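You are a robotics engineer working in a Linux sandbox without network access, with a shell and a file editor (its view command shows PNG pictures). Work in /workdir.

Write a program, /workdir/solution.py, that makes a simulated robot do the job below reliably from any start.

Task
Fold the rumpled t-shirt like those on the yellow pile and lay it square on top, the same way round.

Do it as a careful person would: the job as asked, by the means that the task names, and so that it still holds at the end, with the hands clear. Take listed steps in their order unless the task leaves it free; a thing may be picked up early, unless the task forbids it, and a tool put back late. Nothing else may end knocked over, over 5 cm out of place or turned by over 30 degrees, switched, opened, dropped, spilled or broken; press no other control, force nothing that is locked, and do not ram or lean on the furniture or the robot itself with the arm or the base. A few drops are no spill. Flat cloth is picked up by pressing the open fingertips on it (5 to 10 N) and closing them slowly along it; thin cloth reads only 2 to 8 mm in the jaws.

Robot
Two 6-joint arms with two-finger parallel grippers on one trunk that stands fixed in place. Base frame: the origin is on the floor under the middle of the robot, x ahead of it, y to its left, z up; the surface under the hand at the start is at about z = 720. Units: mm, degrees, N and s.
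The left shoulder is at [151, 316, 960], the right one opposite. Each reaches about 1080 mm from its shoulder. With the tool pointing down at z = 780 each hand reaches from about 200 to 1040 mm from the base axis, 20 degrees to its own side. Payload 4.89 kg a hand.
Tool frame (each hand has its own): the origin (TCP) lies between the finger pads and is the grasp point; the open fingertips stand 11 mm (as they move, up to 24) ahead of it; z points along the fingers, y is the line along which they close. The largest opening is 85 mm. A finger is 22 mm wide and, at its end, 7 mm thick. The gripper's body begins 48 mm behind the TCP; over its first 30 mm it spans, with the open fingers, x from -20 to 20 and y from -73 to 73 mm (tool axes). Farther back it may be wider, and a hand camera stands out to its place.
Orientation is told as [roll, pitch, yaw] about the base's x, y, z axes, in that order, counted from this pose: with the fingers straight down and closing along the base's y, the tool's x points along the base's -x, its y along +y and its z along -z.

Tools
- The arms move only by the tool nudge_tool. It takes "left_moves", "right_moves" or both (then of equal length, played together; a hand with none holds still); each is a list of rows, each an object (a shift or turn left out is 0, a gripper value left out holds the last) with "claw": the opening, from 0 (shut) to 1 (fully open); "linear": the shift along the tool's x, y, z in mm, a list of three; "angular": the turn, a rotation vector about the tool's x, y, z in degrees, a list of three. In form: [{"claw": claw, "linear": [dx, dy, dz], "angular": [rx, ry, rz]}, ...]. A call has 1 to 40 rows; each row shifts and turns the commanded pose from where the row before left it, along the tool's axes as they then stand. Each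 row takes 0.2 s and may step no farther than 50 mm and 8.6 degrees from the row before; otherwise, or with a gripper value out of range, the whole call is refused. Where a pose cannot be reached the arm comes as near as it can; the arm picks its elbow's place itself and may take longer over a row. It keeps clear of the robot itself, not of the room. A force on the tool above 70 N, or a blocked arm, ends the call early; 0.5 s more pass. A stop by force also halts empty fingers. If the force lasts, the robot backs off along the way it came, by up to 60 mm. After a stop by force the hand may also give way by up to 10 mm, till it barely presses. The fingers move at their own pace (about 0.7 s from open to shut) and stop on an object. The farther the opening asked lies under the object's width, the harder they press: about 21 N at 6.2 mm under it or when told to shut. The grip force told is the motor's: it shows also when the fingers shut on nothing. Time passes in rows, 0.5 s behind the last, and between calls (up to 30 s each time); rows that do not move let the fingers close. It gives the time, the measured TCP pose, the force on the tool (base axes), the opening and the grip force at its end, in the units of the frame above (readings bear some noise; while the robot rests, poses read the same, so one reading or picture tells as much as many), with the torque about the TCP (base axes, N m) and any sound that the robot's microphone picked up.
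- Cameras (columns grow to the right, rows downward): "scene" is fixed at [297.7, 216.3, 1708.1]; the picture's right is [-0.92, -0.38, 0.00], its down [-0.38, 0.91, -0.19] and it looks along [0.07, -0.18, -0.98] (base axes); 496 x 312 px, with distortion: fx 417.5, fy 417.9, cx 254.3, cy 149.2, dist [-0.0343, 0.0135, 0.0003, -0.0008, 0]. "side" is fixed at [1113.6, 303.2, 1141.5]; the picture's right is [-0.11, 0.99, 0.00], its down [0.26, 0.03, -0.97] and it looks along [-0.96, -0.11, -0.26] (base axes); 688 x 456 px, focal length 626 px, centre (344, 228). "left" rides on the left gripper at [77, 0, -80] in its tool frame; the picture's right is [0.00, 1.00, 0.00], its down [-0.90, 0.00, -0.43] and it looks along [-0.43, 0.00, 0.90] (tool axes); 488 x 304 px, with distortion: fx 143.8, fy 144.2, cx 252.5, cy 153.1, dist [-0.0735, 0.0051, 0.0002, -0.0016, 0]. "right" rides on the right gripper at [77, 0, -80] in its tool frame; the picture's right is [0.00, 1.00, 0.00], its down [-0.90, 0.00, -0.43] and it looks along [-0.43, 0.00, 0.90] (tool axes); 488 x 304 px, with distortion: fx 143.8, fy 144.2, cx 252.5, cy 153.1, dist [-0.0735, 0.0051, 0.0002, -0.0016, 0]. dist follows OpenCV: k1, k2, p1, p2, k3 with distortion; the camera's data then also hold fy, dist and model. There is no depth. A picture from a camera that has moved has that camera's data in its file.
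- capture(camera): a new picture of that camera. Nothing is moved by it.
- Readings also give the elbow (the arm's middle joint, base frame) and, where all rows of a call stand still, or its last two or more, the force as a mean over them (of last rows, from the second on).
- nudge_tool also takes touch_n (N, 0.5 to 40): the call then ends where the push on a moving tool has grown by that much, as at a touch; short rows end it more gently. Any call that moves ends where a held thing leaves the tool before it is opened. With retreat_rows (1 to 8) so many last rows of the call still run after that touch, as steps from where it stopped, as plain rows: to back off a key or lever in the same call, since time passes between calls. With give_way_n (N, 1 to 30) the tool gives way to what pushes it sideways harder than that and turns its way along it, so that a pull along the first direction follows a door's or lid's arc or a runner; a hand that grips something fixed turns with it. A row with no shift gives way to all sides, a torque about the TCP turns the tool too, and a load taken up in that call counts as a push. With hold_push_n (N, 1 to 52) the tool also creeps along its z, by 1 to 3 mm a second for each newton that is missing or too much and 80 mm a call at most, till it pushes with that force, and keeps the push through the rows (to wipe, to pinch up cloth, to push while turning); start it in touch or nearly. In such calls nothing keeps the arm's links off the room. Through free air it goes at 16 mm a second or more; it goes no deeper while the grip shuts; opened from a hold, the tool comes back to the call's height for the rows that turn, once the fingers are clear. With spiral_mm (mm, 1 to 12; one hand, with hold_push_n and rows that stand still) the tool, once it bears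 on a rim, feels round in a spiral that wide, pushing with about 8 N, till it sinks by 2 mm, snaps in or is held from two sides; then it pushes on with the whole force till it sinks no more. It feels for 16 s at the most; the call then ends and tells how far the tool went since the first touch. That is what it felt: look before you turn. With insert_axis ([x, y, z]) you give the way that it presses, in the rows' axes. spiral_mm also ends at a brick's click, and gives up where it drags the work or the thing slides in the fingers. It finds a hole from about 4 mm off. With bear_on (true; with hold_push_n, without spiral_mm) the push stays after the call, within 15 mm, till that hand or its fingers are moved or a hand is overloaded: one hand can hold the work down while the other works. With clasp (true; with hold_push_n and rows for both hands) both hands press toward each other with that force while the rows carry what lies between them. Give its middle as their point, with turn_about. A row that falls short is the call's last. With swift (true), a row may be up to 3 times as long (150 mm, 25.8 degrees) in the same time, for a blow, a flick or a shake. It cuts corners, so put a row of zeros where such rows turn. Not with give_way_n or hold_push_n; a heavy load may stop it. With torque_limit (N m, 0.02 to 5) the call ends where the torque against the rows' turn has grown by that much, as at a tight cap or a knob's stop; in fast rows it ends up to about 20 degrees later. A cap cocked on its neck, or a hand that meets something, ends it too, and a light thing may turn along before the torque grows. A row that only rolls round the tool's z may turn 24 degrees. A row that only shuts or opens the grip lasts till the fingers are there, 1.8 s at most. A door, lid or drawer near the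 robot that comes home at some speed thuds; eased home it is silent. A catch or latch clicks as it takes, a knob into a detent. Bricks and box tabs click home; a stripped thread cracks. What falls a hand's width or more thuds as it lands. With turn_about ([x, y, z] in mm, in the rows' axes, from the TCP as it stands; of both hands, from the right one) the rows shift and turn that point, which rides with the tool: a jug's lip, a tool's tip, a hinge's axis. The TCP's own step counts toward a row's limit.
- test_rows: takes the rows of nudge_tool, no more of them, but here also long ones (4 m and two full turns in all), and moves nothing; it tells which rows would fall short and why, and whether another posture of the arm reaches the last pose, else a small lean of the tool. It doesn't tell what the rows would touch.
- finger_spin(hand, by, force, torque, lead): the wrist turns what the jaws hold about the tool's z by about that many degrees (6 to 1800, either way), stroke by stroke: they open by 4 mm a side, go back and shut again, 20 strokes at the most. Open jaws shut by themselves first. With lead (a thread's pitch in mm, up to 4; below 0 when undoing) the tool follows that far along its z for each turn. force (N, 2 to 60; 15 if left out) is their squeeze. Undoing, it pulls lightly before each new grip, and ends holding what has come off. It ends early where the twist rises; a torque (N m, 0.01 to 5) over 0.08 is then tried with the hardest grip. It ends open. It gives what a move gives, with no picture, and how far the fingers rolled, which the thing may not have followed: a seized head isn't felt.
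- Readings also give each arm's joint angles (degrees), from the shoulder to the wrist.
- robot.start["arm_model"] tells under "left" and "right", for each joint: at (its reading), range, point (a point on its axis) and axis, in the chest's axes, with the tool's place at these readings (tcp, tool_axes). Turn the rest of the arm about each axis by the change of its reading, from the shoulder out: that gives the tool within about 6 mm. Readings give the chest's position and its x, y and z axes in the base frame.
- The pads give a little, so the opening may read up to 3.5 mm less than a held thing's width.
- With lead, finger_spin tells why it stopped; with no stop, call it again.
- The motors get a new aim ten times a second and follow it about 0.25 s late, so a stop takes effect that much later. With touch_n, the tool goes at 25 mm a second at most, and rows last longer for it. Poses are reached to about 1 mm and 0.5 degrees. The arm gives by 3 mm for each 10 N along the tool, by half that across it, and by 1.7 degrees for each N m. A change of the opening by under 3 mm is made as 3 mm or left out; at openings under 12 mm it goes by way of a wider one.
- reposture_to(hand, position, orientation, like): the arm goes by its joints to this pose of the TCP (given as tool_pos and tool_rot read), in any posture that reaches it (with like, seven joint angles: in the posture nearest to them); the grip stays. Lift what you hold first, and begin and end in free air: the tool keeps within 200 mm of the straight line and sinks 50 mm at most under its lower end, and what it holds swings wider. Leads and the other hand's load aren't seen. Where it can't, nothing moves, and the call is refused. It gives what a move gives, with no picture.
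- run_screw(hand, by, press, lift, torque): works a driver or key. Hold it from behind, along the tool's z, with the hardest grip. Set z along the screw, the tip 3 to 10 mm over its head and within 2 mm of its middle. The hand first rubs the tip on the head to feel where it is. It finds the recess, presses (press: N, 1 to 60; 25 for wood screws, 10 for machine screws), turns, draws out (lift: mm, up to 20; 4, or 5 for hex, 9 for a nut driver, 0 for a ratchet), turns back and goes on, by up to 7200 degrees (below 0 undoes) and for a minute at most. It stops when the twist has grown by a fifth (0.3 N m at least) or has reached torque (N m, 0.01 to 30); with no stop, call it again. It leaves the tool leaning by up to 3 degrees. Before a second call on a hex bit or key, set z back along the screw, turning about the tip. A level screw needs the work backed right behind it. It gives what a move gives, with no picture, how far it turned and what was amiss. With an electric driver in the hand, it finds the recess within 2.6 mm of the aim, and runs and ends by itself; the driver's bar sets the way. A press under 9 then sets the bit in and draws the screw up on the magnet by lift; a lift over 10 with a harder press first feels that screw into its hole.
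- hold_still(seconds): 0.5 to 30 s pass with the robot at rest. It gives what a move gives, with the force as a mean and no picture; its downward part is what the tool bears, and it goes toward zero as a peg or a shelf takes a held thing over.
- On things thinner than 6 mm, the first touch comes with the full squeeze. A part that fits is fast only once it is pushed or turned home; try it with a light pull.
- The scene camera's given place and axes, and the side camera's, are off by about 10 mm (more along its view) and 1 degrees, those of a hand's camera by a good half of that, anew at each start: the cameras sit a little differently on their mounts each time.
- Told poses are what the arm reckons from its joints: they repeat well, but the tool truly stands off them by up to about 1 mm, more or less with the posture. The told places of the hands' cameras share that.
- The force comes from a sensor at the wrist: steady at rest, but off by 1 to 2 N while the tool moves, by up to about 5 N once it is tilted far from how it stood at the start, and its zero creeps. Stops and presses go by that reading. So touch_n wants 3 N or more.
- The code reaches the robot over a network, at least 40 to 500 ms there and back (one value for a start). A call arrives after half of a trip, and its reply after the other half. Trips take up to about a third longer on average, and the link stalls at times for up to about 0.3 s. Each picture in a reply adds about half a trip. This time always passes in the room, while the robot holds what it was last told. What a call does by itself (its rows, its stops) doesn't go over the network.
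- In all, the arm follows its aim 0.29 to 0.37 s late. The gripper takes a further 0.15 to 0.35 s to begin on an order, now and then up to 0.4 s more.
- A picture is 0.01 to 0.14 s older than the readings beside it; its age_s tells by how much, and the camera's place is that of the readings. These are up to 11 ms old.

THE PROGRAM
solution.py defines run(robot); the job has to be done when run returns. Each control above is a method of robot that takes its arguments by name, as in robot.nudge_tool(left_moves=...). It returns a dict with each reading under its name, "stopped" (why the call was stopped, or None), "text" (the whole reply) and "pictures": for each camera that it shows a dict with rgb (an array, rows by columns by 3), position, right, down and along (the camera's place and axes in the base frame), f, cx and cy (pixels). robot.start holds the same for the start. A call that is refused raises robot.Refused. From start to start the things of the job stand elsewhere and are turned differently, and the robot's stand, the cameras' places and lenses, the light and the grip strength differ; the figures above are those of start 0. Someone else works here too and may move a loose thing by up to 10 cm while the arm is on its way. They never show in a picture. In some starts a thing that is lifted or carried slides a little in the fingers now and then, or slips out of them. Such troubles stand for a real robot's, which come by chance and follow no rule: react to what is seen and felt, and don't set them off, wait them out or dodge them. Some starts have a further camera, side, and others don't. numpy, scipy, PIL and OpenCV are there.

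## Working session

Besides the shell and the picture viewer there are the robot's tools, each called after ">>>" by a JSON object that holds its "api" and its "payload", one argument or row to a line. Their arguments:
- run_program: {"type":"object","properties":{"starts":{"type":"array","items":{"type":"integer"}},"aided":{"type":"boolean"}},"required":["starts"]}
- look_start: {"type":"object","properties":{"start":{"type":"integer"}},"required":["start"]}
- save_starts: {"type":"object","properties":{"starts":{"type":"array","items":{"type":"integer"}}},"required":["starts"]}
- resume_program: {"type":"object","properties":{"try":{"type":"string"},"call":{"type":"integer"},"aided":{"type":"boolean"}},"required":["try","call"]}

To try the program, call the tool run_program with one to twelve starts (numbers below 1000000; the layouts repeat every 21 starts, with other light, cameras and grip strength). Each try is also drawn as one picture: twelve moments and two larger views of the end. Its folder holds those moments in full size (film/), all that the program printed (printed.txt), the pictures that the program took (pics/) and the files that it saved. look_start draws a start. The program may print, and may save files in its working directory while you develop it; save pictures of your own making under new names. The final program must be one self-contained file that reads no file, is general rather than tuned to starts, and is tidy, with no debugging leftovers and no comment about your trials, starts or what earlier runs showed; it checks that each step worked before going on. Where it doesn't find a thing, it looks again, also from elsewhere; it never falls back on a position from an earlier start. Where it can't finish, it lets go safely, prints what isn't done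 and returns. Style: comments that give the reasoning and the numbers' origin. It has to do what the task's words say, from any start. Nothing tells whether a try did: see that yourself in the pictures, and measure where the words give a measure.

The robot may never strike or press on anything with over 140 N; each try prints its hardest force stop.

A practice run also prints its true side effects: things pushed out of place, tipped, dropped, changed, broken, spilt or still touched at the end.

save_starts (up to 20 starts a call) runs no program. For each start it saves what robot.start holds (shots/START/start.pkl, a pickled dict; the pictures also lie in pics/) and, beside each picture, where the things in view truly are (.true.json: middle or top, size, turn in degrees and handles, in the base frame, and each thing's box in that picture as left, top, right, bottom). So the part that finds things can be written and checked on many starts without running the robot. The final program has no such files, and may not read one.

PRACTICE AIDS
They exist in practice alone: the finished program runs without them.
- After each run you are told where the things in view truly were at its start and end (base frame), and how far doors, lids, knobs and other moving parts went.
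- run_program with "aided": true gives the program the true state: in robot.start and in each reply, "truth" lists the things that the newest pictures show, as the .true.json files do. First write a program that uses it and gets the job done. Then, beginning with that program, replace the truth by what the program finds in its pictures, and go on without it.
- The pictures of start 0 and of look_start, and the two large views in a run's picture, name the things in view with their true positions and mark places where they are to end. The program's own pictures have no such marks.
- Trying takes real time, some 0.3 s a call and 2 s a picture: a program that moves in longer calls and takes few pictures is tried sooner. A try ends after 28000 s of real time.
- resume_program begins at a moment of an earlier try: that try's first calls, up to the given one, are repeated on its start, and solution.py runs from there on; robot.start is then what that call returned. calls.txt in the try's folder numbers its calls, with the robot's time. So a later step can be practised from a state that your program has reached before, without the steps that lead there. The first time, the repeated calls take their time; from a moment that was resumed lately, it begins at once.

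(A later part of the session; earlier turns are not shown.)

```bash
cd /workdir && cat src/d_job.py
```

```text
# ---------------------------------------------------------------- the job

TIME_LIMIT = 1800          # seconds; without a setback the job takes 300 to 500
PINCH_Z = TABLE_Z + 4      # the pressing does the last millimetres
SHARED_SPOT = vec(540, 0)  # the middle of what both upright tools reach
BITE = 28                  # a pinch this wide holds well and leaves no lasting roll
BRUSH = 30                 # the way that an opened finger brushes on over a pinched edge
MISSING = "the shirt is neither on the table nor on the pile"


def footprint(*half):
    """Points all along an outline, given by its left half."""
    corners = np.array(half + tuple((u, -v) for u, v in reversed(half)), float)
    return np.concatenate([np.linspace(a, b, 5)[:-1] for a, b in zip(corners, np.roll(corners, -1, 0))])


# The table that the shirt and the hands need in laying it down; u runs from the hands the way they went.
TRAILED = footprint((-20, 20), (-200, 90), (-420, 90), (-490, 40))
WIDE_LAID = footprint((25, 295), (-90, 295), (-200, 190), (-375, 175))
SLEEVES_LAID = footprint((25, 265), (-90, 265), (-200, 175), (-375, 175))
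HEM_LAID = footprint((25, 180), (-150, 175), (-285, 220), (-355, 260), (-415, 170), (-460, 50))


def edge_strokes(hold, stations):
    """Strokes for two hands that pinch an edge at the sides of the frame hold, closing along its u.

    Each station gives the edge's middle, its height, its turn since the pinch and the hands' span.
    """
    return [[Way(at_height(xy + side * span / 2 * leftward(toward(hold.angle + turn)), z), hold.angle + turn - 90)
             for xy, z, turn, span in stations] for side in (1, -1)]


def leant(strokes, direction, angles, shares):
    """The strokes with the fingertips swung one way: by an angle for each stroke, times a share for each waypoint."""
    return [[way._replace(lean=lean_to(direction, angle * share)) for way, share in zip(stroke, shares)]
            for stroke, angle in zip(strokes, angles)]


def part(tracks, first, last=None):
    return {h: track[first:last] for h, track in tracks.items()}


class Job:
    def __init__(self, robot):
        self.hands = Hands(robot)
        self.mounts = {h: np.zeros(6) for h in HANDS}
        self.table = self.pile = self.shirt_at = None
        self.home = None       # the pile's own place, while it is drawn in
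        self.misses = []       # the places of the pinches that have failed in a row
        self.lays = []         # what the shirt was laid down by since it last hung from one hand
        self.goal = None       # the frame of the last lay

    # ------------------------------------------------------------ looking

    def picture(self, h):
        return remounted(balanced(self.hands.capture(h)), self.mounts[h])

    def viewpoint(self, point, z):
        """The pose that puts a hand's camera over a point, with the fingers out of its way.

        The camera sees from 22 degrees behind the tool's axis to the fingertips
        40 degrees before it; a lean of 10 degrees centres that range.
        """
        return Way(at_height(point + (68, 0), z - 116), 0.0, lean_to(vec(-1, 0), 10), claw=1.0)

    def view_over(self, point, z):
        """A picture from as nearly above a point as the nearer arm allows."""
        h = "left" if point[1] > 0 else "right"
        base = self.hands.arms[h].base[:2]
        outward, distance = unit(point - base), np.linalg.norm(point - base)
        if distance < 740:
            pose = self.viewpoint(base + outward * max(distance, 260), z)
        else:
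            # Turned round and leaning outward, the hand carries its camera 36 mm beyond
            # the fingertips. Stopping 70 mm short keeps the fingers out of the way.
            tip = base + outward * (min(distance - 70, 980) - 36)
            pose = Way(at_height(tip, z - 124), bearing(outward) + 168 * SIDE[h], lean_to(outward, 20), claw=1.0)
        self.hands.travel({h: pose, OTHER[h]: self.hands.parked(OTHER[h])})
        return self.picture(h)

    def views_of_print(self, middle):
        """A view from above, the height of the print there, and how sure that height is."""
        aside = self.view_over(middle + (0, 130), TABLE_Z + 360)
        above = self.view_over(middle, TABLE_Z + 360)
        return (above, *print_height(above, aside, middle))

    def survey(self, ahead=520):
        """Find the table, the cameras' errors, the pile and the rumpled shirt."""
        views = [(h, balanced(self.hands.robot.start["pictures"][h])) for h in HANDS]
        # Other yaws and heights tell a camera's own error from the table's place.
        for x, y, z, yaw in ((40, 250, 1080, 0), (0, 250, 1060, -90), (0, 280, 1060, 70), (0, 230, 940, 0)):
            self.hands.travel({h: Way(vec(ahead + x, y * SIDE[h], z), yaw * SIDE[h], claw=1.0) for h in HANDS})
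            views += [(h, balanced(self.hands.capture(h))) for h in HANDS]
        self.table = Table([view for _, view in views])
        self.mounts = self.table.calibrate(views)
        # Display boards, 285 mm higher than the table, stand 40 mm behind its back edge. With the
        # table end-on that edge is under the left arm, whose forearm needs 70 mm to pass.
        x0, y0, x1, y1 = self.table.edges
        self.hands.arms["left"].fence = y1 - 30 if x1 - x0 > y1 - y0 else np.inf
        # Fingers and arms hide parts of each view, so the views vote; 40 mm is half a heap's height.
        tops = [top_view(remounted(view, self.mounts[h]), TABLE_Z + 40) for h, view in views]
        cloth, table = (sum(test(top).astype(int) for top in tops) for test in (is_cloth, is_table))
        things = patches(opened((cloth > table) & (self.table.inset_of(GRID) > 0), 15), 120 * 120)
        self.pile = self.find_pile(things)
        middles = [GRID[thing].mean(0) for thing in things]
        self.shirt_at = next((m for m in middles if self.pile.distance(m) > 0), SHARED_SPOT)

    def find_pile(self, things):
        """Look closely at each patch of cloth, the squarest first, till one is a printed pile."""
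        def squareness(thing):
            return thing.sum() * CELL ** 2 / np.prod(cv2.minAreaRect(GRID[thing].astype(np.float32))[1])

        for thing in sorted(things, key=squareness, reverse=True):
            middle = GRID[thing].mean(0)
            view, top, agreement = self.views_of_print(middle)
            pile = measure_pile(view, middle, top) if agreement > 0.6 else None
            if pile:
                return pile
        raise Setback("no pile in sight")

    def check_pile(self):
        """Measure the pile anew, as someone may have moved it."""
        for _ in range(3):
            near = self.pile.frame.origin
            pile = measure_pile(self.view_over(near, TABLE_Z + 360), near, self.pile.top)
            if not pile:
                return self.survey()
            self.pile = pile
            if np.linalg.norm(pile.frame.origin - near) < 30:
                return

    def clearance(self, points):
        """How far points lie from the table's edges, and from the pile and the fence, which an arm must pass."""
        fence = self.hands.arms["left"].fence - 70 - points[..., 1]
        return np.min([self.table.inset_of(points), self.pile.distance(points) - 20, fence], 0)

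    def loose_cloth(self, view, least_area, z=CLOTH_Z):
        image = top_view(view, z)
        mask = opened(is_cloth(image), 3) & (self.table.inset_of(GRID) > 0) & ~self.pile.cover(view)
        return [Outline(patch, image) for patch in patches(mask, least_area)]

    def look(self, height=510, z=CLOTH_Z):
        """The shirt's outline from straight above; if it is not where it was, look all over the table."""
        middle = self.table.corners().mean(0)
        for spot in [self.shirt_at] + [middle + (corner - middle) / 2 for corner in self.table.corners()]:
            for _ in range(3):
                found = self.loose_cloth(self.view_over(spot, TABLE_Z + height), 80 * 80, z)
                if not found:
                    break
                self.shirt_at = (found[0].hull.min(0) + found[0].hull.max(0)) / 2
                if (abs(self.shirt_at - spot) < (45, 120)).all():
                    break
                spot = self.shirt_at
            if found:
                return found[0]
        raise Lost("no loose shirt in sight")

    def place(self, outline, angle, leeway=20, near=SHARED_SPOT):
        """A frame, turned about as asked, in which the outline lies on free table near a spot."""
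        middles = near + np.mgrid[-120:121:10, -300:301:10].reshape(2, -1).T
        centre = (outline.min(0) + outline.max(0)) / 2
        best, best_score = None, -np.inf
        for turn in range(-leeway, leeway + 1, 5):
            axes = Frame((0, 0), angle + turn)
            offsets = (outline - centre) @ np.array([axes.u, axes.v])
            free = self.clearance(middles[:, None] + offsets).min(1)
            scores = np.minimum(free, 45) - 0.8 * abs(turn) - 0.001 * (((middles - near) * (2, 1)) ** 2).sum(1)
            if scores.max() > best_score:
                best, best_score = Frame(middles[scores.argmax()] - axes.point(*centre), axes.angle), scores.max()
        return best

    # ------------------------------------------------------------ pinching

    def bite(self):
        """The width of the next pinch: wider after each miss."""
        return BITE + 8 * min(len(self.misses), 3)

    def inset(self):
        """How far inside an edge to pinch, so that the outer finger stands just on it."""
        return self.bite() / 2 + 2

    def take(self, choices, extra_width=0):
        """Pinch at the start of the best of several sets of strokes; gives the tracks that follow."""
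        tracks, margin = self.hands.assign(choices)
        try:
            if margin < 5:
                raise Setback("the arms cannot reach the shirt")
            self.hands.pinch({h: track[0] for h, track in tracks.items()}, self.bite() + extra_width)
        except Setback:
            self.misses.append(choices[0][0][0].tip[:2])
            raise
        self.misses = []
        return part(tracks, 1)

    def take_tip(self, shirt, tip, pointing):
        """Pinch a tip of cloth with a free hand, the fingers on either side of it if they can be.

        The cloth may lie thick there, and a thick pinch slips unless it is 40 mm wide.
        """
        spot = shirt.inside(tip, self.bite())
        # The second waypoint makes sure that the hand has room to lift the cloth.
        self.take([[[Way(at_height(spot, z), pointing + turn) for z in (PINCH_Z, 950)]]
                   for turn in (0, 30, -30, 60, -60)], 16)

    def insist(self, step, *arguments):
        """Do a step that looks and then pinches; after a miss, look and pinch again."""
        for _ in range(2):
            try:
                return step(*arguments)
            except Miss:
                pass
        return step(*arguments)

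    # ------------------------------------------------------------ spreading the shirt

    def flatten(self):
        """Work the shirt till it lies flat on its face with its collar towards the robot; gives its frame."""
        while self.hands.state["t"] < TIME_LIMIT:
            if self.hands.held:
                self.stretch_out()
            shirt = self.look()
            hem = shirt.hem()
            spread = hem and shirt.is_spread(hem)
            in_place = spread and not shirt.is_face_up(hem) and abs(wrap(hem.angle - 180)) < 45
            if in_place and shirt.has_sleeves_out(hem):
                self.lays = []
                return shirt.axis(hem)
            self.open_further(shirt, hem, spread and not in_place)
        raise Setback("the shirt is not spread out")

    def open_further(self, shirt, hem, spread):
        """The usual way is one lay by two far ends, one by the sleeves and two by the hem."""
        last = self.lays[-1] if self.lays else None
        if len(self.misses) > 2 or len(self.lays) > 6 and not spread:
            self.take_by_an_end(shirt)
        elif last == "hem" and not spread:
            # Pinched again, a pleated hem stays pleated, but it opens when it hangs free.
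            # With a fifth of the area missing the body is twisted, and a sleeve is hidden.
            if shirt.area > 0.79 * FLAT_AREA:
                hem = hem or Frame(self.goal.origin, self.goal.angle + 180)
                sleeves = [shirt.sleeve(hem, side, 34) for side in (1, -1)]
                self.lay_by_sleeves(shirt, sleeves, np.mean([hem.local(grip)[0] for grip in sleeves]))
            else:
                self.take_by_an_end(shirt)
        elif hem:
            corners = [shirt.corner(hem, -1, side, self.inset(), 16) for side in (1, -1)]
            self.lay_by_hem(shirt, corners, shirt.is_face_up(hem), spread, 0)
        elif last and (corners := shirt.hem_corners()):
            # Which face is up does not show yet; the next look will tell.
            self.lay_by_hem(shirt, corners, False, False, 14)
        elif last == "ends" and (sleeves := shirt.sleeves()):
            self.lay_by_sleeves(shirt, sleeves, SLEEVE_TO_HEM)
        else:
            self.take_by_an_end(shirt)

    def take_by_an_end(self, shirt):
        """Pinch a rumpled shirt where it sticks out most, and where there is room for the hand.

        If it lies stretched between two ends, those have been tried, so take what is farthest from both.
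        """
        a, b = shirt.ends()
        if np.linalg.norm(b - a) > BODY_LENGTH - 30:
            scores = abs((shirt.hull - a) @ leftward(unit(b - a)))
        else:
            scores = np.linalg.norm(shirt.hull - shirt.middle, axis=1)
        scores += 4 * np.minimum(self.clearance(shirt.hull), 50)
        scores -= np.maximum(np.linalg.norm(shirt.hull - SHARED_SPOT, axis=1) - 300, 0)
        for spot in self.misses[1:]:
            scores -= 300 * (np.linalg.norm(shirt.hull - spot, axis=1) < 90)
        tip = shirt.hull[scores.argmax()]
        self.take_tip(shirt, tip, bearing(tip - shirt.middle))

    def stretch_out(self):
        """From any hold, get two far ends of the shirt and lay it down by them.

        What hangs lowest is what lies farthest along the cloth. Taking that with
        the other hand, again and again, leads to both sleeves or to a sleeve and
        the opposite hem corner: the only pairs that stretch beyond the sleeves' span.
        It may also go back and forth between collar and hem; then the shirt is laid
        down all the same, to be taken from the side.
        """
        hands, self.lays = self.hands, []
        goal = self.place(WIDE_LAID, 0, 15)
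        hang = goal.point(-400, 0)
        for turn in itertools.count(1):
            holder, = hands.held
            lane = self.place(TRAILED, 90 * SIDE[holder], 30)
            self.trail(holder, lane)
            self.insist(self.take_trailing_end, OTHER[holder], lane)
            span = min(hands.span(), SLEEVE_SPAN - 20)
            hands.move({h: [hands.shifted(h, z=max(0, 860 - hands.at[h].tip[2])),
< truncated lines 294-386 >
... """Carry the pinched places over by their distances, on arcs low enough not to pull the rest along."""
        strokes = []
        for grip, distance in zip(grips, distances):
            stroke = [Way(at_height(grip, PINCH_Z), bearing(direction) - 90)]
            for phase in np.linspace(0, np.pi, 7)[1:]:
                xy = grip + direction * distance * (1 - np.cos(phase)) / 2
                z = TABLE_Z + 10 * phase / np.pi + 0.375 * distance * np.sin(phase)
                stroke.append(stroke[0]._replace(tip=at_height(xy, z)))
            strokes.append(stroke)
        self.hands.move(self.take([strokes]), step=35)
        self.hands.release(HANDS, BRUSH * direction)

    def fold_side(self, frame, side):
        """Fold one side in by its hem corner and its sleeve; the frame lies at the middle of the hem."""
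        shirt = self.look()
        # In stacking the sides unroll, by about 11 mm at the hem and 3 mm at the sleeves, hence a taper.
        half, taper = self.pile.width / 2 - 11, np.degrees((11 - 3) / SLEEVE_TO_HEM)
        line = Frame(frame.point(0, half), frame.angle + taper)
        if side < 0:
            # The second fold mirrors the first one as it really lies.
            edge, crookedness = shirt.side_edge(frame, 1)
            if crookedness > 15 or abs(line.local(edge.point(BODY_LENGTH / 2, 0))[1]) > 22:
                raise Setback("the first side is not folded straight")
            frame = Frame(edge.point(0, -half), edge.angle - taper)
            line = Frame(frame.point(0, -half), frame.angle - taper)
        grips = [shirt.corner(frame, -1, side, 18, self.inset()), shirt.sleeve(frame, side, 17 + self.bite())]
        self.fold(grips, -side * line.v, [2 * side * line.local(grip)[1] for grip in grips])

    def fold_in_half(self, angle):
        """Bring the hem up to the collar."""
        shirt = self.look()
        strip = fit_box(shirt.points, Frame(shirt.middle, angle), CLOTH_Z)
        frame = strip.frame
        u, v = frame.local(shirt.hull).T
        # Folding and stacking widen the strip by about 16 mm.
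        if (strip.length < BODY_LENGTH - 45 or abs(strip.width + 16 - self.pile.width) > 19
                or abs(v).max() > strip.width / 2 + 19):
            raise Setback("the sides are not folded to the pile's width")
        left, right = (shirt.corner(frame, -1, side, self.inset(), 24) for side in (1, -1))
        # The arms clear each other only with the hands 124 mm apart.
        outward = max(0, 124 - np.linalg.norm(left - right)) / 2 * frame.v
        grips = [left + outward, right - outward]
        # The collar's points stand 18 mm above the back of the neck.
        self.fold(grips, frame.u, [u.max() - 18 - strip.length / 2 - 2 * frame.local(grip)[0] for grip in grips])
        self.shirt_at = frame.point(strip.length / 4, 0)

    def look_at_packet(self, angle):
        """The folded shirt's outline, and the rectangle that fits it."""
        shirt = self.look(330, TABLE_Z + 14)
        return shirt, fit_box(shirt.points, Frame(shirt.middle, angle), TABLE_Z + 28)

    def check_packet(self, angle):
        shirt, packet = self.look_at_packet(angle)
        sticking_out = packet.distance(shirt.hull).max()
        if max(abs(packet.length - self.pile.length), abs(packet.width - self.pile.width), sticking_out) > 21:
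            raise Setback("the folded shirt is not square")
        # A layer that slipped in folding makes more than 6 %. So may a harsh light, hence the limit in time.
        if shirt.creases(packet) > 0.06 and self.hands.state["t"] < TIME_LIMIT / 2:
            raise Setback("the folded shirt is not smooth")

    # ------------------------------------------------------------ onto the pile

    def sledge(self):
        """The pile's frame, turned so that its u points away from the side by which it is moved."""
        frame = self.pile.frame
        return Frame(frame.origin, frame.angle - 90 * round(self.home.angle / 90))

    def slide_pile(self, goal, behind, z, **options):
        """Set the open fingertips down so far behind the pile's middle, and steer it to a point.

        Like a sledge it follows an arc along its own axis; two fingers hold it on one of 200 mm radius.
        """
        hands, start = self.hands, self.sledge()
        h = "left" if self.home.origin[1] > 0 else "right"
        chord = goal - start.origin
        sharpest = np.degrees(np.linalg.norm(chord) / 200)
        turn = np.clip(wrap(2 * (bearing(chord) - start.angle)), -sharpest, sharpest)

        def middle(t):
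            return start.origin + t * chord - np.radians(turn) / 2 * t * (1 - t) * leftward(chord)

        def way(t, back=0, rise=0):
            frame = Frame(middle(t), start.angle + t * turn)
            # The lean keeps the hand's body off the pile, and lengthens the reach.
            return Way(at_height(frame.point(-behind - back, 0), z + rise), frame.angle, lean_to(frame.u, 30), 1.0)

        gap, shares = 30 * (z < self.pile.top), np.linspace(0, 1, 9)
        hands.travel({h: way(0, gap + 30, 120), OTHER[h]: hands.parked(OTHER[h])})
        # A stop only cuts the slide short: the pile is looked at afterwards, and slid on from there.
        with suppress(Setback):
            hands.move({h: [way(0, gap)]}, step=25)
            hands.move({h: [way(0)._replace(rows=4)] + [way(t) for t in shares[1:]]}, step=7, **options)
        done = min(shares, key=lambda t: np.linalg.norm(way(t).tip - hands.tip(h)))
        self.pile.frame = Frame(middle(done), self.pile.frame.angle + done * turn)
        with suppress(Setback):
            hands.move({h: [way(done, 50, 130)]})

    def reach_pile(self):
        """Find the pile as it lies now. If two hands cannot get over it side by side, draw it in and turn it."""
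        self.check_pile()
        for _ in range(3):
            frame = self.pile.frame
            # 310 mm beyond the folded shirt's middle leaves room for a hand between the two.
            way = frame.origin[0] - self.shirt_at[0] - 310
            if frame.origin[0] < 700 or way < 35:
                return
            self.home = self.home or frame
            heading = toward(self.sledge().angle + (np.clip(frame.angle, -45, 45) - frame.angle) / 2)
            # Pressed together, its shirts stick to the fingers and to each other better than to the table.
            self.slide_pile(frame.origin - heading * way / heading[0], 50, self.pile.top, hold_push_n=9)
            self.check_pile()

    def return_pile(self):
        """Push the pile back by its lowest shirt, which carries the rest and spares the top one."""
        pile = self.pile
        for pushes in range(4):
            points = self.pile_outline()
            pile.frame = fit_box(points, Frame(points.mean(0), pile.frame.angle), pile.top).frame
            rest = self.sledge().local(self.home.origin)
            if rest[0] < 20 or pushes == 3:
                break
            # Open fingertips are 13 mm shorter than shut ones, so these pass 4 mm over the table.
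            self.slide_pile(self.home.origin, -self.sledge().local(points)[:, 0].min(), TABLE_Z - 2)
        if np.linalg.norm(rest) > 45 or abs(wrap(pile.frame.angle - self.home.angle)) > 27:
            raise Setback("the pile is not back in its place")
        self.home = None

    def pile_outline(self, view=None):
        """The points of the pile and of whatever lies on it."""
        pile = self.pile
        points = cloth_near(view or self.view_over(pile.frame.origin, TABLE_Z + 360), pile.frame.origin, pile.top + 14)
        if points is None:
            # Only its place is taken over, as a shirt on it would falsify its height.
            self.survey()
            self.pile, pile.frame = pile, self.pile.frame
            raise Setback("the pile is not where it was")
        return points

    def stack(self, angle):
        """Lift the packet by its foot, hang it over the pile's collar edge and lower it face up."""
        pile = self.pile
        shirt, packet = self.look_at_packet(angle)
        # The pinch has to be deep enough to keep both halves, or the sides unroll as it hangs.
        bite = self.bite() + 12
        grips = [shirt.corner(packet.frame, -1, side, bite / 2 + 1, 22) for side in (1, -1)]
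        middle, span = (grips[0] + grips[1]) / 2, np.linalg.norm(grips[0] - grips[1])
        hold = Frame(middle, packet.frame.angle + 180)
        goal = Frame(pile.frame.origin, pile.frame.angle + 180)
        turn = wrap(pile.frame.angle - hold.angle)
        hanging = packet.length - bite + 22
        high = pile.top + hanging + 20
        stations = [(middle, PINCH_Z + 3, 0, span),
                    (hold.point(-0.3 * hanging, 0), TABLE_Z + 0.6 * hanging, 0, span),
                    (hold.point(-0.7 * hanging, 0), high, 0, span),
                    (goal.point(-pile.length / 2 - 25, 0), high, turn, span)]
        # The hands swing about the collar's edge, with 35 mm of slack at first so that it stays put.
        for slant in (97, 75, 55, 35, 15, 0):
            u, z = (hanging - 35 * min(1, slant / 55)) * toward(slant)
            stations.append((goal.point(u - packet.length / 2 - 17, 0), pile.top + z + 20, turn, span))
        # Close to the robot the wrists may have to lean away from it, the left one first.
        choices = []
        for leans in ((0, 0), (15, 0), (22, 15), (30, 30)):
            # Upright, the opened fingers brush the foot outward as they rise; leaning they would drag it.
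            foot = stations[-1][0] + 22 * (1 - leans[0] / 30) * goal.u
            leaving = [(xy, pile.top + z, turn, span) for xy, z in ((foot, 42), (foot, 70), (pile.frame.origin, 130))]
            strokes = edge_strokes(hold, stations + leaving)
            choices.append(leant(strokes, goal.u, leans, np.interp(range(len(strokes[0])), (4, 7), (0, 1))))
        tracks = self.take(choices, 12)
        self.hands.move(part(tracks, 0, 3), step=40)
        self.hands.move(part(tracks, 3, -3), step=25)
        self.hands.let_go(part(tracks, -3))

    def fault_on_pile(self):
        """What is wrong with the shirt on the pile, or None."""
        pile = self.pile
        view, height, agreement = self.views_of_print(pile.frame.origin)
        emblem, match = find_print(view, height, pile.frame, pile.frame.angle + np.arange(-16, 17, 2))
        if agreement > 0.6 and match > 0.7 and height < pile.top + 8:
            return MISSING
        # A folded shirt adds 26 to 38 mm to the height of the print.
        if min(agreement, match) < 0.62 or height > pile.top + 48:
            return "the shirt does not lie smooth and face up on the pile"
        # The task allows 25 mm, which at the corners is a turn of 14 degrees.
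        if pile.misfit(self.pile_outline(view), emblem) > 23 or abs(wrap(emblem.angle - pile.frame.angle)) > 14:
            return "the shirt does not lie square on the pile"
        return None

    def take_off_pile(self):
        """Pinch the shirt in the middle and lift it straight up, lest it drag the pile's top one along."""
        hands, pile = self.hands, self.pile
        middle = self.pile_outline().mean(0)
        # Pressed together, a folded shirt is under 14 mm thick.
        self.take([[[Way(at_height(middle, pile.top + 14), pile.frame.angle + turn)]] for turn in (90, 0)], 14)
        holder, = hands.held
        hands.move({holder: [hands.shifted(holder, z=440)]})

    # ------------------------------------------------------------ the whole

    def recover(self):
        """After a setback keep the shirt in one hand if it is in the air, else let it go."""
        hands = self.hands
        raised = [h for h in hands.held if hands.has_cloth(h) and hands.at[h].tip[2] > TABLE_Z + 110]
        hands.held = set(sorted(raised, key=lambda h: self.clearance(hands.at[h].tip[:2]))[-1:])
        hands.send({h: [{"claw": 0.5}] for h in HANDS if h not in hands.held})
        with suppress(Setback):
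            hands.back_off()
        hands.held = set(filter(hands.has_cloth, hands.held))

    def put_down(self):
        """Lower a shirt that hangs from one hand onto the free middle of the table."""
        hands = self.hands
        for holder in list(hands.held):
            lane = self.place(TRAILED, 90 * SIDE[holder], 30)
            self.shirt_at = lane.point(-220, 0)
            track = [hands.shifted(holder, z=max(0, 950 - hands.at[holder].tip[2]))]
            track += [Way(at_height(lane.point(u, 0), TABLE_Z + z), -45 * SIDE[holder])
                      for u, z in ((-280, DIAGONAL - 100), (-160, 50))]
            with suppress(Setback):
                hands.move({holder: track, OTHER[holder]: [hands.parked(OTHER[holder])]})
                hands.release([holder])

    def attempt(self):
        """Spread, fold and stack the shirt; gives what is wrong with it then, or None."""
        try:
            if self.home:
                # Spreading needs the whole table, but first make sure that the shirt is not on the pile.
                self.put_down()
                self.look()
                self.return_pile()
            hem = self.flatten()
        except Lost:
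            return self.fault_on_pile()
        for side in (1, -1):
            self.insist(self.fold_side, hem, side)
        self.insist(self.fold_in_half, hem.angle)
        self.check_packet(hem.angle)
        self.reach_pile()
        self.insist(self.stack, hem.angle)
        return self.fault_on_pile()

    def work(self):
        """Gives what is left undone, or None."""
        fault, setbacks = "the shirt is not folded", 0
        while self.hands.state["t"] < TIME_LIMIT and setbacks < 15 and self.hands.bumps < 3:
            try:
                if not self.pile:
                    # Each further survey looks from elsewhere.
                    self.survey(520 + 90 * (setbacks % 3))
                fault = self.attempt()
                if not fault or fault == MISSING or self.hands.state["t"] > TIME_LIMIT - 450:
                    break
                self.insist(self.take_off_pile)
            except Setback as trouble:
                repeated, fault, setbacks = fault == str(trouble), str(trouble), setbacks + 1
                self.recover()
                if repeated:
                    self.put_down()
        return fault

    def leave(self):
        """Empty the hands, put the pile back where it was, and draw the arms away."""
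        self.put_down()
        for _ in range(3):
            try:
                if self.home:
                    self.return_pile()
                return self.hands.travel({h: self.hands.parked(h) for h in HANDS})
            except Setback:
                self.recover()


def run(robot):
    job = Job(robot)
    fault = job.work()
    job.leave()
    if job.home:
        print("Not done: the pile is not back in its place")
    print("Not done: " + fault if fault else "The shirt lies folded on the pile.")
```

```bash
cd /workdir && cat src/c_eye.py
```

```text
# ---------------------------------------------------------------- pictures

CELL = 2.0                 # of the top view; a hand camera resolves about 3 mm at the table
GRID = np.stack(np.meshgrid(np.arange(100, 1400, CELL), np.arange(-900, 900, CELL), indexing="ij"), -1)


def project(view, points):
    """Pixel places of base-frame points, with the lens's distortion."""
    c = (points - view["position"]) @ np.array([view["right"], view["down"], view["along"]]).T
    depth = np.maximum(c[..., 2], 1e-3)
    x, y = c[..., 0] / depth, c[..., 1] / depth
    k1, k2, p1, p2, k3 = view.get("dist", np.zeros(5))
    r2 = np.minimum(x * x + y * y, 100)
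    radial = 1 + r2 * (k1 + r2 * (k2 + r2 * k3))
    column = view["f"] * (x * radial + 2 * p1 * x * y + p2 * (r2 + 2 * x * x)) + view["cx"]
    row = view.get("fy", view["f"]) * (y * radial + p1 * (r2 + 2 * y * y) + 2 * p2 * x * y) + view["cy"]
    return np.where((r2 < 9)[..., None], np.stack([column, row], -1), -1000.0)


def on_plane(xy, z):
    return np.concatenate([xy, np.full(xy.shape[:-1] + (1,), z)], -1)


def sample(view, pixels):
    return cv2.remap(view["rgb"], pixels.astype(np.float32), None, cv2.INTER_CUBIC).astype(np.float32)


def top_view(view, z, places=GRID):
    """The picture as it falls on the level plane at height z."""
    return sample(view, project(view, on_plane(places, z)))


def remounted(view, error):
    """The view with its camera turned and shifted on the mount (camera axes)."""
    axes = np.array([view["right"], view["down"], view["along"]])
    right, down, along = Rotation.from_rotvec(error[:3], degrees=True).as_matrix().T @ axes
    return dict(view, right=right, down=down, along=along, position=view["position"] + error[3:] @ axes)


def balanced(view):
    """The view without its camera's colour cast: the table's red and blue are set to 0.85 of its green."""
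    rgb = view["rgb"] + 1.0
    r, g, b = np.moveaxis(rgb, -1, 0)
    # Warm or cold, a cast leaves the green of a grey between its red and its blue.
    table = rgb[(g * g > 1.1 * r * b) & (b > 0.64 * g) & (g > 50)]
    if len(table) < 0.1 * g.size:
        return view
    gains = vec(0.85, 1, 0.85) / np.median(table / table[:, 1:2], 0)
    return dict(view, rgb=np.clip(np.round(view["rgb"] * gains), 0, 255).astype(np.uint8))


# Ratios of the colour channels hold in light and shade. The cloth has red 1.2 to
# 1.5 times green and blue about half of green.

def is_cloth(rgb):
    r, g, b = np.moveaxis(rgb + 1, -1, 0)
    return (r > 1.06 * g) & (g > 0.56 * r) & (b < 0.64 * g) & (r > 30)


def is_table(rgb):
    r, g, b = np.moveaxis(rgb + 1, -1, 0)
    return (g > 1.06 * r) & (g > 0.93 * b) & (g > 30)


def ink(rgb):
    """0 on plain cloth, about 1 on the dark print, which is as blue as it is green."""
    return np.clip(((rgb[..., 2] + 5) / (rgb[..., 1] + 5) - 0.5) / 0.4, 0, 1)


def patches(mask, least_area):
    """The mask's separate patches with their holes filled, largest first."""
    count, labels, stats, _ = cv2.connectedComponentsWithStats(mask.astype(np.uint8), connectivity=4)
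    order = sorted(range(1, count), key=lambda i: -stats[i, 4])
    found = []
    for i in order:
        if stats[i, 4] * CELL ** 2 >= least_area:
            filled = np.zeros(mask.shape, np.uint8)
            contours, _ = cv2.findContours((labels == i).astype(np.uint8), cv2.RETR_EXTERNAL, cv2.CHAIN_APPROX_NONE)
            found.append(cv2.drawContours(filled, contours, -1, 1, -1) > 0)
    return found


def opened(mask, size):
    kernel = cv2.getStructuringElement(cv2.MORPH_ELLIPSE, (size, size))
    return cv2.morphologyEx(mask.astype(np.uint8), cv2.MORPH_OPEN, kernel) > 0


def polygon_mask(corners):
    """The cells inside the convex hull of some points."""
    cells = np.round((corners - GRID[0, 0]) / CELL)[:, ::-1].astype(np.int32)
    return cv2.fillConvexPoly(np.zeros(GRID.shape[:2], np.uint8), cv2.convexHull(cells), 1) > 0


class Table:
    """The green top as a rectangle: its turn, and its four edges in its own axes."""

    def __init__(self, views):
        votes = sum(opened(is_table(top_view(v, TABLE_Z)), 5).astype(int) for v in views)
        tops = patches(votes > 0, 200 * 200)
        if not tops:
            raise Setback("no table in sight")
        points = GRID[tops[0]][::7]
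        turn = cv2.minAreaRect(points.astype(np.float32))[2]
        self.angle = (turn + 45) % 90 - 45
        local = Frame((0, 0), self.angle).local(points)
        self.edges = np.concatenate([np.percentile(local, 0.3, 0), np.percentile(local, 99.7, 0)])

    def corners(self, inset=0):
        x0, y0, x1, y1 = self.edges + inset * vec(1, 1, -1, -1)
        frame = Frame((0, 0), self.angle)
        return np.array([frame.point(x, y) for x, y in ((x0, y0), (x1, y0), (x1, y1), (x0, y1))])

    def inset_of(self, points):
        """How far points lie inside the nearest edge."""
        local = Frame((0, 0), self.angle).local(points)
        return np.minimum(local - self.edges[:2], self.edges[2:] - local).min(-1)

    def edge_points(self, angle, edges, which, along, outward=0.0):
        """Points on the edges; which is 0 to 3 for the least x and y, then the greatest."""
        across = edges[which] + np.where(which < 2, -1, 1) * outward
        x, y = np.where(which % 2 == 0, across, along), np.where(which % 2 == 0, along, across)
        frame = Frame((0, 0), angle)
        return on_plane(x[:, None] * frame.u + y[:, None] * frame.v, TABLE_Z)

    def find_edges(self, view, reach):
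        """Where the green ends in a picture, looking up to reach pixels across each edge."""
        spans = [np.arange(self.edges[1 - k % 2] + 40, self.edges[3 - k % 2] - 40, 12) for k in range(4)]
        which, along = np.repeat(range(4), list(map(len, spans))), np.concatenate(spans)
        pixels = project(view, self.edge_points(self.angle, self.edges, which, along))
        tangent = project(view, self.edge_points(self.angle, self.edges, which, along + 1)) - pixels
        outward = project(view, self.edge_points(self.angle, self.edges, which, along, 1)) - pixels
        normal = tangent[:, ::-1] * (1, -1) / np.maximum(np.linalg.norm(tangent, axis=1), 1e-9)[:, None]
        scale = (normal * outward).sum(1)
        normal *= np.sign(scale)[:, None]
        offsets = np.arange(-reach - 3, reach + 3.01, 0.25)
        lines = pixels[:, None] + normal[:, None] * offsets[:, None]
        height, width = view["rgb"].shape[:2]
        usable = (abs(scale) > 0.12) & ((lines > 2) & (lines < (width - 3, height - 3))).all((1, 2))
        colours = sample(view, lines)
        green = is_table(colours)
        found = []
        for i in np.flatnonzero(usable & green[:, :12].all(1) & ~green[:, -8:].any(1)):
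            end = int(np.clip(np.argmin(green[i]), 12, len(offsets) - 13))
            inside, outside = colours[i, end - 12:end - 8].mean(0), colours[i, end + 8:end + 12].mean(0)
            change = outside - inside
            if is_cloth(outside) or np.linalg.norm(change) < 25:
                continue
            # The share of the way that still has the inner colour gives the edge within a pixel.
            share = np.clip((colours[i, end - 10:end + 11] - inside) @ change / (change @ change), 0, 1)
            place = offsets[end + 10] + 0.125 - 0.25 * share.sum()
            found.append((which[i], along[i], *(pixels[i] + place * normal[i]), *normal[i]))
        return np.array(found).reshape(-1, 6)

    def calibrate(self, views):
        """Fit the edges and both hand cameras' mounting errors to views from several poses.

        The told places are off by some 5 mm and half a degree, which makes up to
        12 mm at the table: too much to pinch a hem by its last 10 mm.
        """
        x = np.concatenate([np.zeros(12), [self.angle], self.edges])
        spread = np.tile([0.6] * 3 + [6.0] * 3, 2)

        def mounts(x):
            return {"left": x[:6], "right": x[6:12]}

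        def misses(x):
            parts = [x[:12] / spread, (x[13:] - self.edges) / 100]
            for (h, view), e in zip(views, seen):
                points = self.edge_points(x[12], x[13:], e[:, 0].astype(int), e[:, 1])
                # Neighbouring edge points share their errors, hence the light weight.
                parts.append(((project(remounted(view, mounts(x)[h]), points) - e[:, 2:4]) * e[:, 4:]).sum(1) / 0.8)
            return np.concatenate(parts)

        for reach in (9, 5, 2.5):
            seen = [self.find_edges(remounted(view, mounts(x)[h]), reach) for h, view in views]
            x = least_squares(misses, x, loss=table_loss, x_scale=np.r_[spread, 0.5, [5] * 4], max_nfev=25).x
            self.angle, self.edges = x[12], x[13:]
        return mounts(x)


def table_loss(squares):
    """Cauchy loss for edge points, as fingers and arms hide edges; plain for the 16 priors."""
    loss = np.array([np.log1p(squares), 1 / (1 + squares), -1 / (1 + squares) ** 2])
    loss[:, :16] = [squares[:16], np.ones(16), np.zeros(16)]
    return loss


class Folded:
    """A folded shirt, such as the pile's top one: a frame at its middle, its size and its height."""

    def __init__(self, frame, length, width, top):
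        self.frame, self.length, self.width, self.top = frame, length, width, top

    def corners(self, grown=0):
        return np.array([self.frame.point(a * (self.length / 2 + grown), b * (self.width / 2 + grown))
                         for a, b in ((1, 1), (1, -1), (-1, -1), (-1, 1))])

    def distance(self, points):
        beyond = abs(self.frame.local(points)) - (self.length / 2, self.width / 2)
        return np.linalg.norm(np.maximum(beyond, 0), axis=-1) + np.minimum(beyond.max(-1), 0)

    def cover(self, view, grown=12):
        """The cells of the table that the pile hides in a view."""
        eye = view["position"]
        foot = self.corners(grown)
        top = eye[:2] + (foot - eye[:2]) * (eye[2] - CLOTH_Z) / (eye[2] - self.top)
        return polygon_mask(np.concatenate([foot, top]))

    def misfit(self, points, emblem):
        """By how much a shirt on this pile misses its edges, given the outline of both and the shirt's print."""
        # How far the outline passes the pile's on each side; the ten outermost cells may be noise.
        local = np.sort(self.frame.local(points), 0)
        (foot, right), (collar, left) = (-local[10], local[-10]) - vec(self.length, self.width) / 2
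        # An edge that falls short does not show in the outline, but it shifts the print off the middle.
        along, across = self.frame.local(emblem.origin)
        # An overhang on the side that the print is not shifted to is cloth sticking out.
        sticking_out = [overhang - side * across for side, overhang in ((1, left), (-1, right)) if overhang > 8]
        # The pile's length was measured without its collar's points, which add 8 mm.
        return max(collar - 8, foot, left, right, left + right - 4, abs(along + 5), abs(across) + 4, *sticking_out)


def local_grid(frame, reach):
    steps = np.arange(-reach, reach + 1, CELL)
    u, v = np.meshgrid(steps, steps, indexing="ij")
    return u, v, frame.origin + u[..., None] * frame.u + v[..., None] * frame.v


def print_height(first, second, middle):
    """The height at which two views of a print agree best."""
    places = local_grid(Frame(middle, 0), 80)[2]
    heights = np.arange(TABLE_Z, TABLE_Z + 160, 2)
    scores = []
    for z in heights:
        # The places slide along the first view's rays, so that they stay on the print.
        eye = first["position"]
        shifted = eye[:2] + (places - eye[:2]) * (eye[2] - z) / (eye[2] - CLOTH_Z)
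        a, b = (top_view(view, z, shifted)[..., 0].ravel() for view in (first, second))
        scores.append(np.corrcoef(a, b)[0, 1] if min(a.std(), b.std()) > 1 else 0)
    return heights[np.argmax(scores)], max(scores)


def find_print(view, z, frame, angles):
    """The frame of the print near a frame's origin, trying these angles, and how well it matches.

    As seen on the pile, the print is a dark block of letters, 75 by 64 mm, with
    paler waves, 36 by 116 mm, on its side away from the collar.
    """
    u, v, _ = local_grid(frame, 74)
    pattern = ((abs(u - 22) < 37) & (abs(v) < 28 + 0.17 * u)) + 0.55 * ((abs(u + 43) < 18) & (abs(v) < 58))
    pattern = cv2.GaussianBlur(pattern.astype(np.float32), (0, 0), 2)
    best, best_match = None, -1
    for angle in angles:
        turned = Frame(frame.origin, wrap(angle))
        red = top_view(view, z, local_grid(turned, 74 + 36)[2])[..., 0]
        _, match, _, (column, row) = cv2.minMaxLoc(cv2.matchTemplate(-red, pattern, cv2.TM_CCOEFF_NORMED))
        if match > best_match:
            best, best_match = Frame(turned.point(row * CELL - 36, column * CELL - 36), turned.angle), match
    return best, best_match


def cloth_near(view, near, z):
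    """The points of the pile-sized patch of cloth that lies about there, if any."""
    for patch in patches(opened(is_cloth(top_view(view, z)), 3), 150 * 150):
        if np.linalg.norm(GRID[patch].mean(0) - near) < 160:
            return GRID[patch]
    return None


def measure_pile(view, near, top):
    """The pile in a view from above, or None if no printed rectangle lies there."""
    points = cloth_near(view, near, top - 8)      # its outline lies half a shirt's thickness lower
    if points is None:
        return None
    turn = cv2.minAreaRect(points.astype(np.float32))[2]
    emblem, match = find_print(view, top, Frame(points.mean(0), 0), turn + 90 * np.arange(4))
    pile = fit_box(points, Frame(points.mean(0), emblem.angle), top)
    return pile if match > 0.6 and 0.85 < len(points) * CELL ** 2 / (pile.length * pile.width) < 1.1 else None


def edge_profile(local, axis, sign, places, width=10):
    """How far a patch reaches along one axis, in bands across the other."""
    reach = np.full(len(places), np.nan)
    for i, place in enumerate(places):
        band = local[abs(local[:, 1 - axis] - place) <= width / 2, axis] * sign
        if len(band):
            reach[i] = np.percentile(band, 100 * max(0, 1 - 0.25 * width / CELL / len(band))) + CELL / 2
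    return sign * reach


def slope_of(places, values):
    """Median slope between points half the range apart: steady against a dent."""
    half = len(places) // 2
    return np.nanmedian((values[half:2 * half] - values[:half]) / (places[half:2 * half] - places[:half]))


def fit_box(points, frame, top):
    """The rectangle that is square to a folded shirt's sides and foot."""
    for _ in range(2):
        local = frame.local(points)
        low, high = np.percentile(local, 1, 0), np.percentile(local, 99, 0)
        us, vs = (np.linspace(low[k] + 30, high[k] - 30, 16) for k in (0, 1))
        sides = [edge_profile(local, 1, s, us) for s in (-1, 1)]
        ends = [edge_profile(local, 0, s, vs) for s in (-1, 1)]
        # The longer an edge, the surer its direction.
        slope = np.average([slope_of(us, sides[0]), slope_of(us, sides[1]), -slope_of(vs, ends[0])],
                           weights=(high - low)[[0, 0, 1]] ** 3)
        (v0, v1), (u0, u1) = np.nanmedian(sides, 1), np.nanmedian(ends, 1)
        frame = Frame(frame.point((u0 + u1) / 2, (v0 + v1) / 2), frame.angle + np.degrees(np.arctan(slope)))
    return Folded(frame, u1 - u0, v1 - v0, top)


class Outline:
    """The loose shirt as seen from above."""

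    def __init__(self, mask, image):
        self.points = GRID[mask]
        self.area = len(self.points) * CELL ** 2
        self.image = image
        self.middle = self.points.mean(0)
        self.hull = cv2.convexHull(self.points.astype(np.float32))[:, 0].astype(float)
        # Letters cut by a fold leave notches in the mask, in which no table shows.
        closed = cv2.morphologyEx(mask.astype(np.uint8), cv2.MORPH_CLOSE, np.ones((15, 15), np.uint8))
        solid = closed & ~is_table(image) | mask
        cells = max(cv2.findContours(solid, cv2.RETR_EXTERNAL, cv2.CHAIN_APPROX_NONE)[0], key=len)[:, 0]
        self.rim = GRID[cells[:, 1], cells[:, 0]]
        # The outline's own blur looks like ink.
        inner = cv2.erode(closed, np.ones((7, 7), np.uint8)) & solid
        self.print_area = (inner & (ink(image) > 0.4)).sum() * CELL ** 2

    def brightness(self, frame, u, v, channel):
        cells = (frame.origin + u[..., None] * frame.u + v[..., None] * frame.v - GRID[0, 0]) / CELL
        return ndimage.map_coordinates(self.image[..., channel], np.moveaxis(cells, -1, 0), order=1)

    def inside(self, tip, radius=28):
        """The middle of the cloth round a point of the outline: a place to pinch."""
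        return self.points[np.linalg.norm(self.points - tip, axis=1) < radius].mean(0)

    def farthest(self, direction):
        return self.hull[np.argmax(self.hull @ direction)]

    def corner(self, frame, end, side, along, across):
        """The place that lies so far inside a corner; end and side are the signs of its u and v."""
        local = frame.local(self.points) * (end, side)
        u, v = local[np.argmax(local.sum(1))]
        u_edge = local[abs(local[:, 1] - (v - across)) < 9, 0].max() + CELL / 2
        v_edge = local[abs(local[:, 0] - (u - along)) < 9, 1].max() + CELL / 2
        return frame.point(end * (u_edge - along), side * (v_edge - across))

    def ends(self):
        gaps = np.linalg.norm(self.hull[:, None] - self.hull, axis=2)
        return self.hull[list(np.unravel_index(gaps.argmax(), gaps.shape))]

    def sleeves(self):
        """Both sleeves' tips, if the shirt lies folded along its diagonal.

        The free sleeve then stands some 280 mm off the fold, a third of the way
        from the hem corner; the other sleeve is the fold's far end.
        """
        a, b = self.ends()
        length = np.linalg.norm(b - a)
        along = unit(b - a)
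        across = leftward(along) * np.sign((self.middle - a) @ leftward(along))
        depth = (self.points - a) @ across
        if length < DIAGONAL - 70 or not 200 < depth.max() < 350 or depth.min() < -70:
            return None
        if (self.points[depth > depth.max() - 40].mean(0) - a) @ along > length / 2:
            a, b, along = b, a, -along
        free = self.farthest(across - 0.6 * along)
        if not SLEEVE_SPAN - 110 < np.linalg.norm(free - b) < SLEEVE_SPAN + 40:
            return None
        return self.inside(free, 34), self.inside(b, 40)

    def hem_corners(self):
        """Places to pinch both hem corners, if the hem shows as a straight edge of a half-open shirt."""
        corners = cv2.approxPolyDP(self.rim.astype(np.float32), 6, True)[:, 0]
        indices = [np.linalg.norm(self.rim - corner, axis=1).argmin() for corner in corners]
        best, longest = None, BODY_WIDTH - 90      # pleats shorten it
        for first, last in itertools.permutations(indices, 2):
            # The rim runs anticlockwise, so the cloth lies to the left of an edge.
            rim, end = np.roll(self.rim, -first, 0), (last - first) % len(self.rim)
            local = Frame(rim[0], bearing(rim[end] - rim[0])).local(rim)
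            # Within 12 cells the rim has to turn inward at both corners, and the body lies square to its hem.
            turns = bearing(local[-12] * (-1, 1)), bearing(local[(end + 12) % len(rim)] - local[end])
            if (longest < local[end, 0] < BODY_WIDTH + 10 and abs(local[:end, 1]).max() < 17
                    and min(turns) > 50 and local[:, 1].max() > BODY_LENGTH - 80):
                best, longest = [self.inside(rim[0], 34), self.inside(rim[end], 34)], local[end, 0]
        return best

    def hem(self):
        """A frame at the middle of the hem, if the lower body lies open."""
        corners = cv2.approxPolyDP(self.hull.astype(np.float32), 8, True)[:, 0].astype(float)
        us, vs = np.arange(35, 200, 12.0), np.arange(-130, 131, 13.0)
        best, least = None, 9.0
        for a, b in itertools.combinations(corners, 2):
            if abs(np.linalg.norm(b - a) - BODY_WIDTH) > 45:
                continue
            inward = leftward(unit(b - a))
            frame = Frame((a + b) / 2, bearing(inward * np.sign((self.middle - a) @ inward)))
            if frame.local(self.hull)[:, 0].min() < -35:
                continue
            for _ in range(3):
                local = frame.local(self.points)
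                right, left = (edge_profile(local, 1, s, us) for s in (-1, 1))
                foot = edge_profile(local, 0, -1, vs)
                if np.isnan(np.r_[left, right, foot]).any():
                    break
                slope = (slope_of(us, left) + slope_of(us, right) - slope_of(vs, foot)) / 3
                frame = Frame(frame.point(np.median(foot), np.median(left + right) / 2 - slope * us.mean()),
                              frame.angle + np.degrees(np.arctan(slope)))
            else:
                width = np.median(left - right)
                miss = max(left.std(), right.std(), foot.std(), abs(width - BODY_WIDTH) / 4)
                if miss < least:
                    best, least = frame, miss
        return best

    def is_spread(self, hem):
        """Whether collar and shoulders lie out as well.

        The sleeves may lie doubled, as they are folded in anyway. That hides up to
        9 % of the area; more is lost only to pleats, which would make lumps.
        """
        u, v = hem.local(self.points).T
        return (self.area > 0.91 * FLAT_AREA and u.max() > BODY_LENGTH - 35
                and min(v.max(), -v.min()) > BODY_WIDTH / 2 + 22
                and all((u[abs(v - side * 150) < 5] > BODY_LENGTH - 85).any() for side in (1, -1)))

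    def axis(self, hem):
        """The hem's frame, turned towards the collar so that this ends in the middle."""
        u, v = hem.local(self.points).T
        top = v[u > u.max() - 20]
        # A tilt of the shoulders makes the outline's top seem farther aside than the collar is.
        return Frame(hem.origin, hem.angle + bearing((u.max(), 0.6 * (top.min() + top.max()) / 2)))

    def sleeve(self, hem, side, radius):
        """A place to pinch one sleeve of an open shirt, or the shoulder if the sleeve is tucked under."""
        return self.inside(self.farthest(side * hem.v + 0.6 * hem.u), radius)

    def has_sleeves_out(self, hem):
        """A sleeve that cannot be pinched beyond the body's side would stick out of the folded shirt."""
        return all(side * hem.local(self.sleeve(hem, side, 45))[1] > BODY_WIDTH / 2 for side in (1, -1))

    def is_face_up(self, hem):
        """The print covers 4000 square mm, unless the collar has flopped over.

        The flap then hides it on a shirt that lies face up, and on one that lies
        face down it shows the top row of letters as a dark stretch along the fold.
        """
        if self.print_area > 1800:
            return True
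        right, left = edge_profile(hem.local(self.points), 0, 1, (-70, 70), 30)
        if not min(right, left) < BODY_LENGTH - 70:
            return False
        v, depth = np.meshgrid(np.arange(-84, 85, 2.0), np.arange(6, 15, 2.0))
        red = self.brightness(hem, (right + left) / 2 + (left - right) * v / 140 - depth, v, 0)
        return red[abs(v) < 32].mean() > 0.88 * red[abs(v) > 54].mean()

    def side_edge(self, hem, side):
        """A frame that runs along one side from the hem, and how far that side is from straight."""
        local = hem.local(self.points)
        us = np.arange(25, 410, 16.0)
        edge = edge_profile(local, 1, side, us)
        slope = slope_of(us, edge)
        offset = np.nanmedian(edge - slope * us)
        frame = Frame(hem.point(0, offset), hem.angle + np.degrees(np.arctan(slope)))
        return frame, abs(np.nan_to_num(edge - slope * us - offset, nan=99)).max()

    def creases(self, box):
        """By what share the shading ripples over a folded shirt, leaving out its rim and the hem's end."""
        u, v = np.mgrid[14 - box.length / 2:box.length / 4 - 7:CELL, 18 - box.width / 2:box.width / 2 - 17:CELL]
        shade = np.log(self.brightness(box.frame, u, v, 1) + 5)
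        # Grain is finer than 2 cells, and the arms' shadows are softer than 8.
        fine, coarse = (ndimage.gaussian_filter(shade, cells, mode="nearest") for cells in (2, 8))
        return (fine - coarse).std()
```

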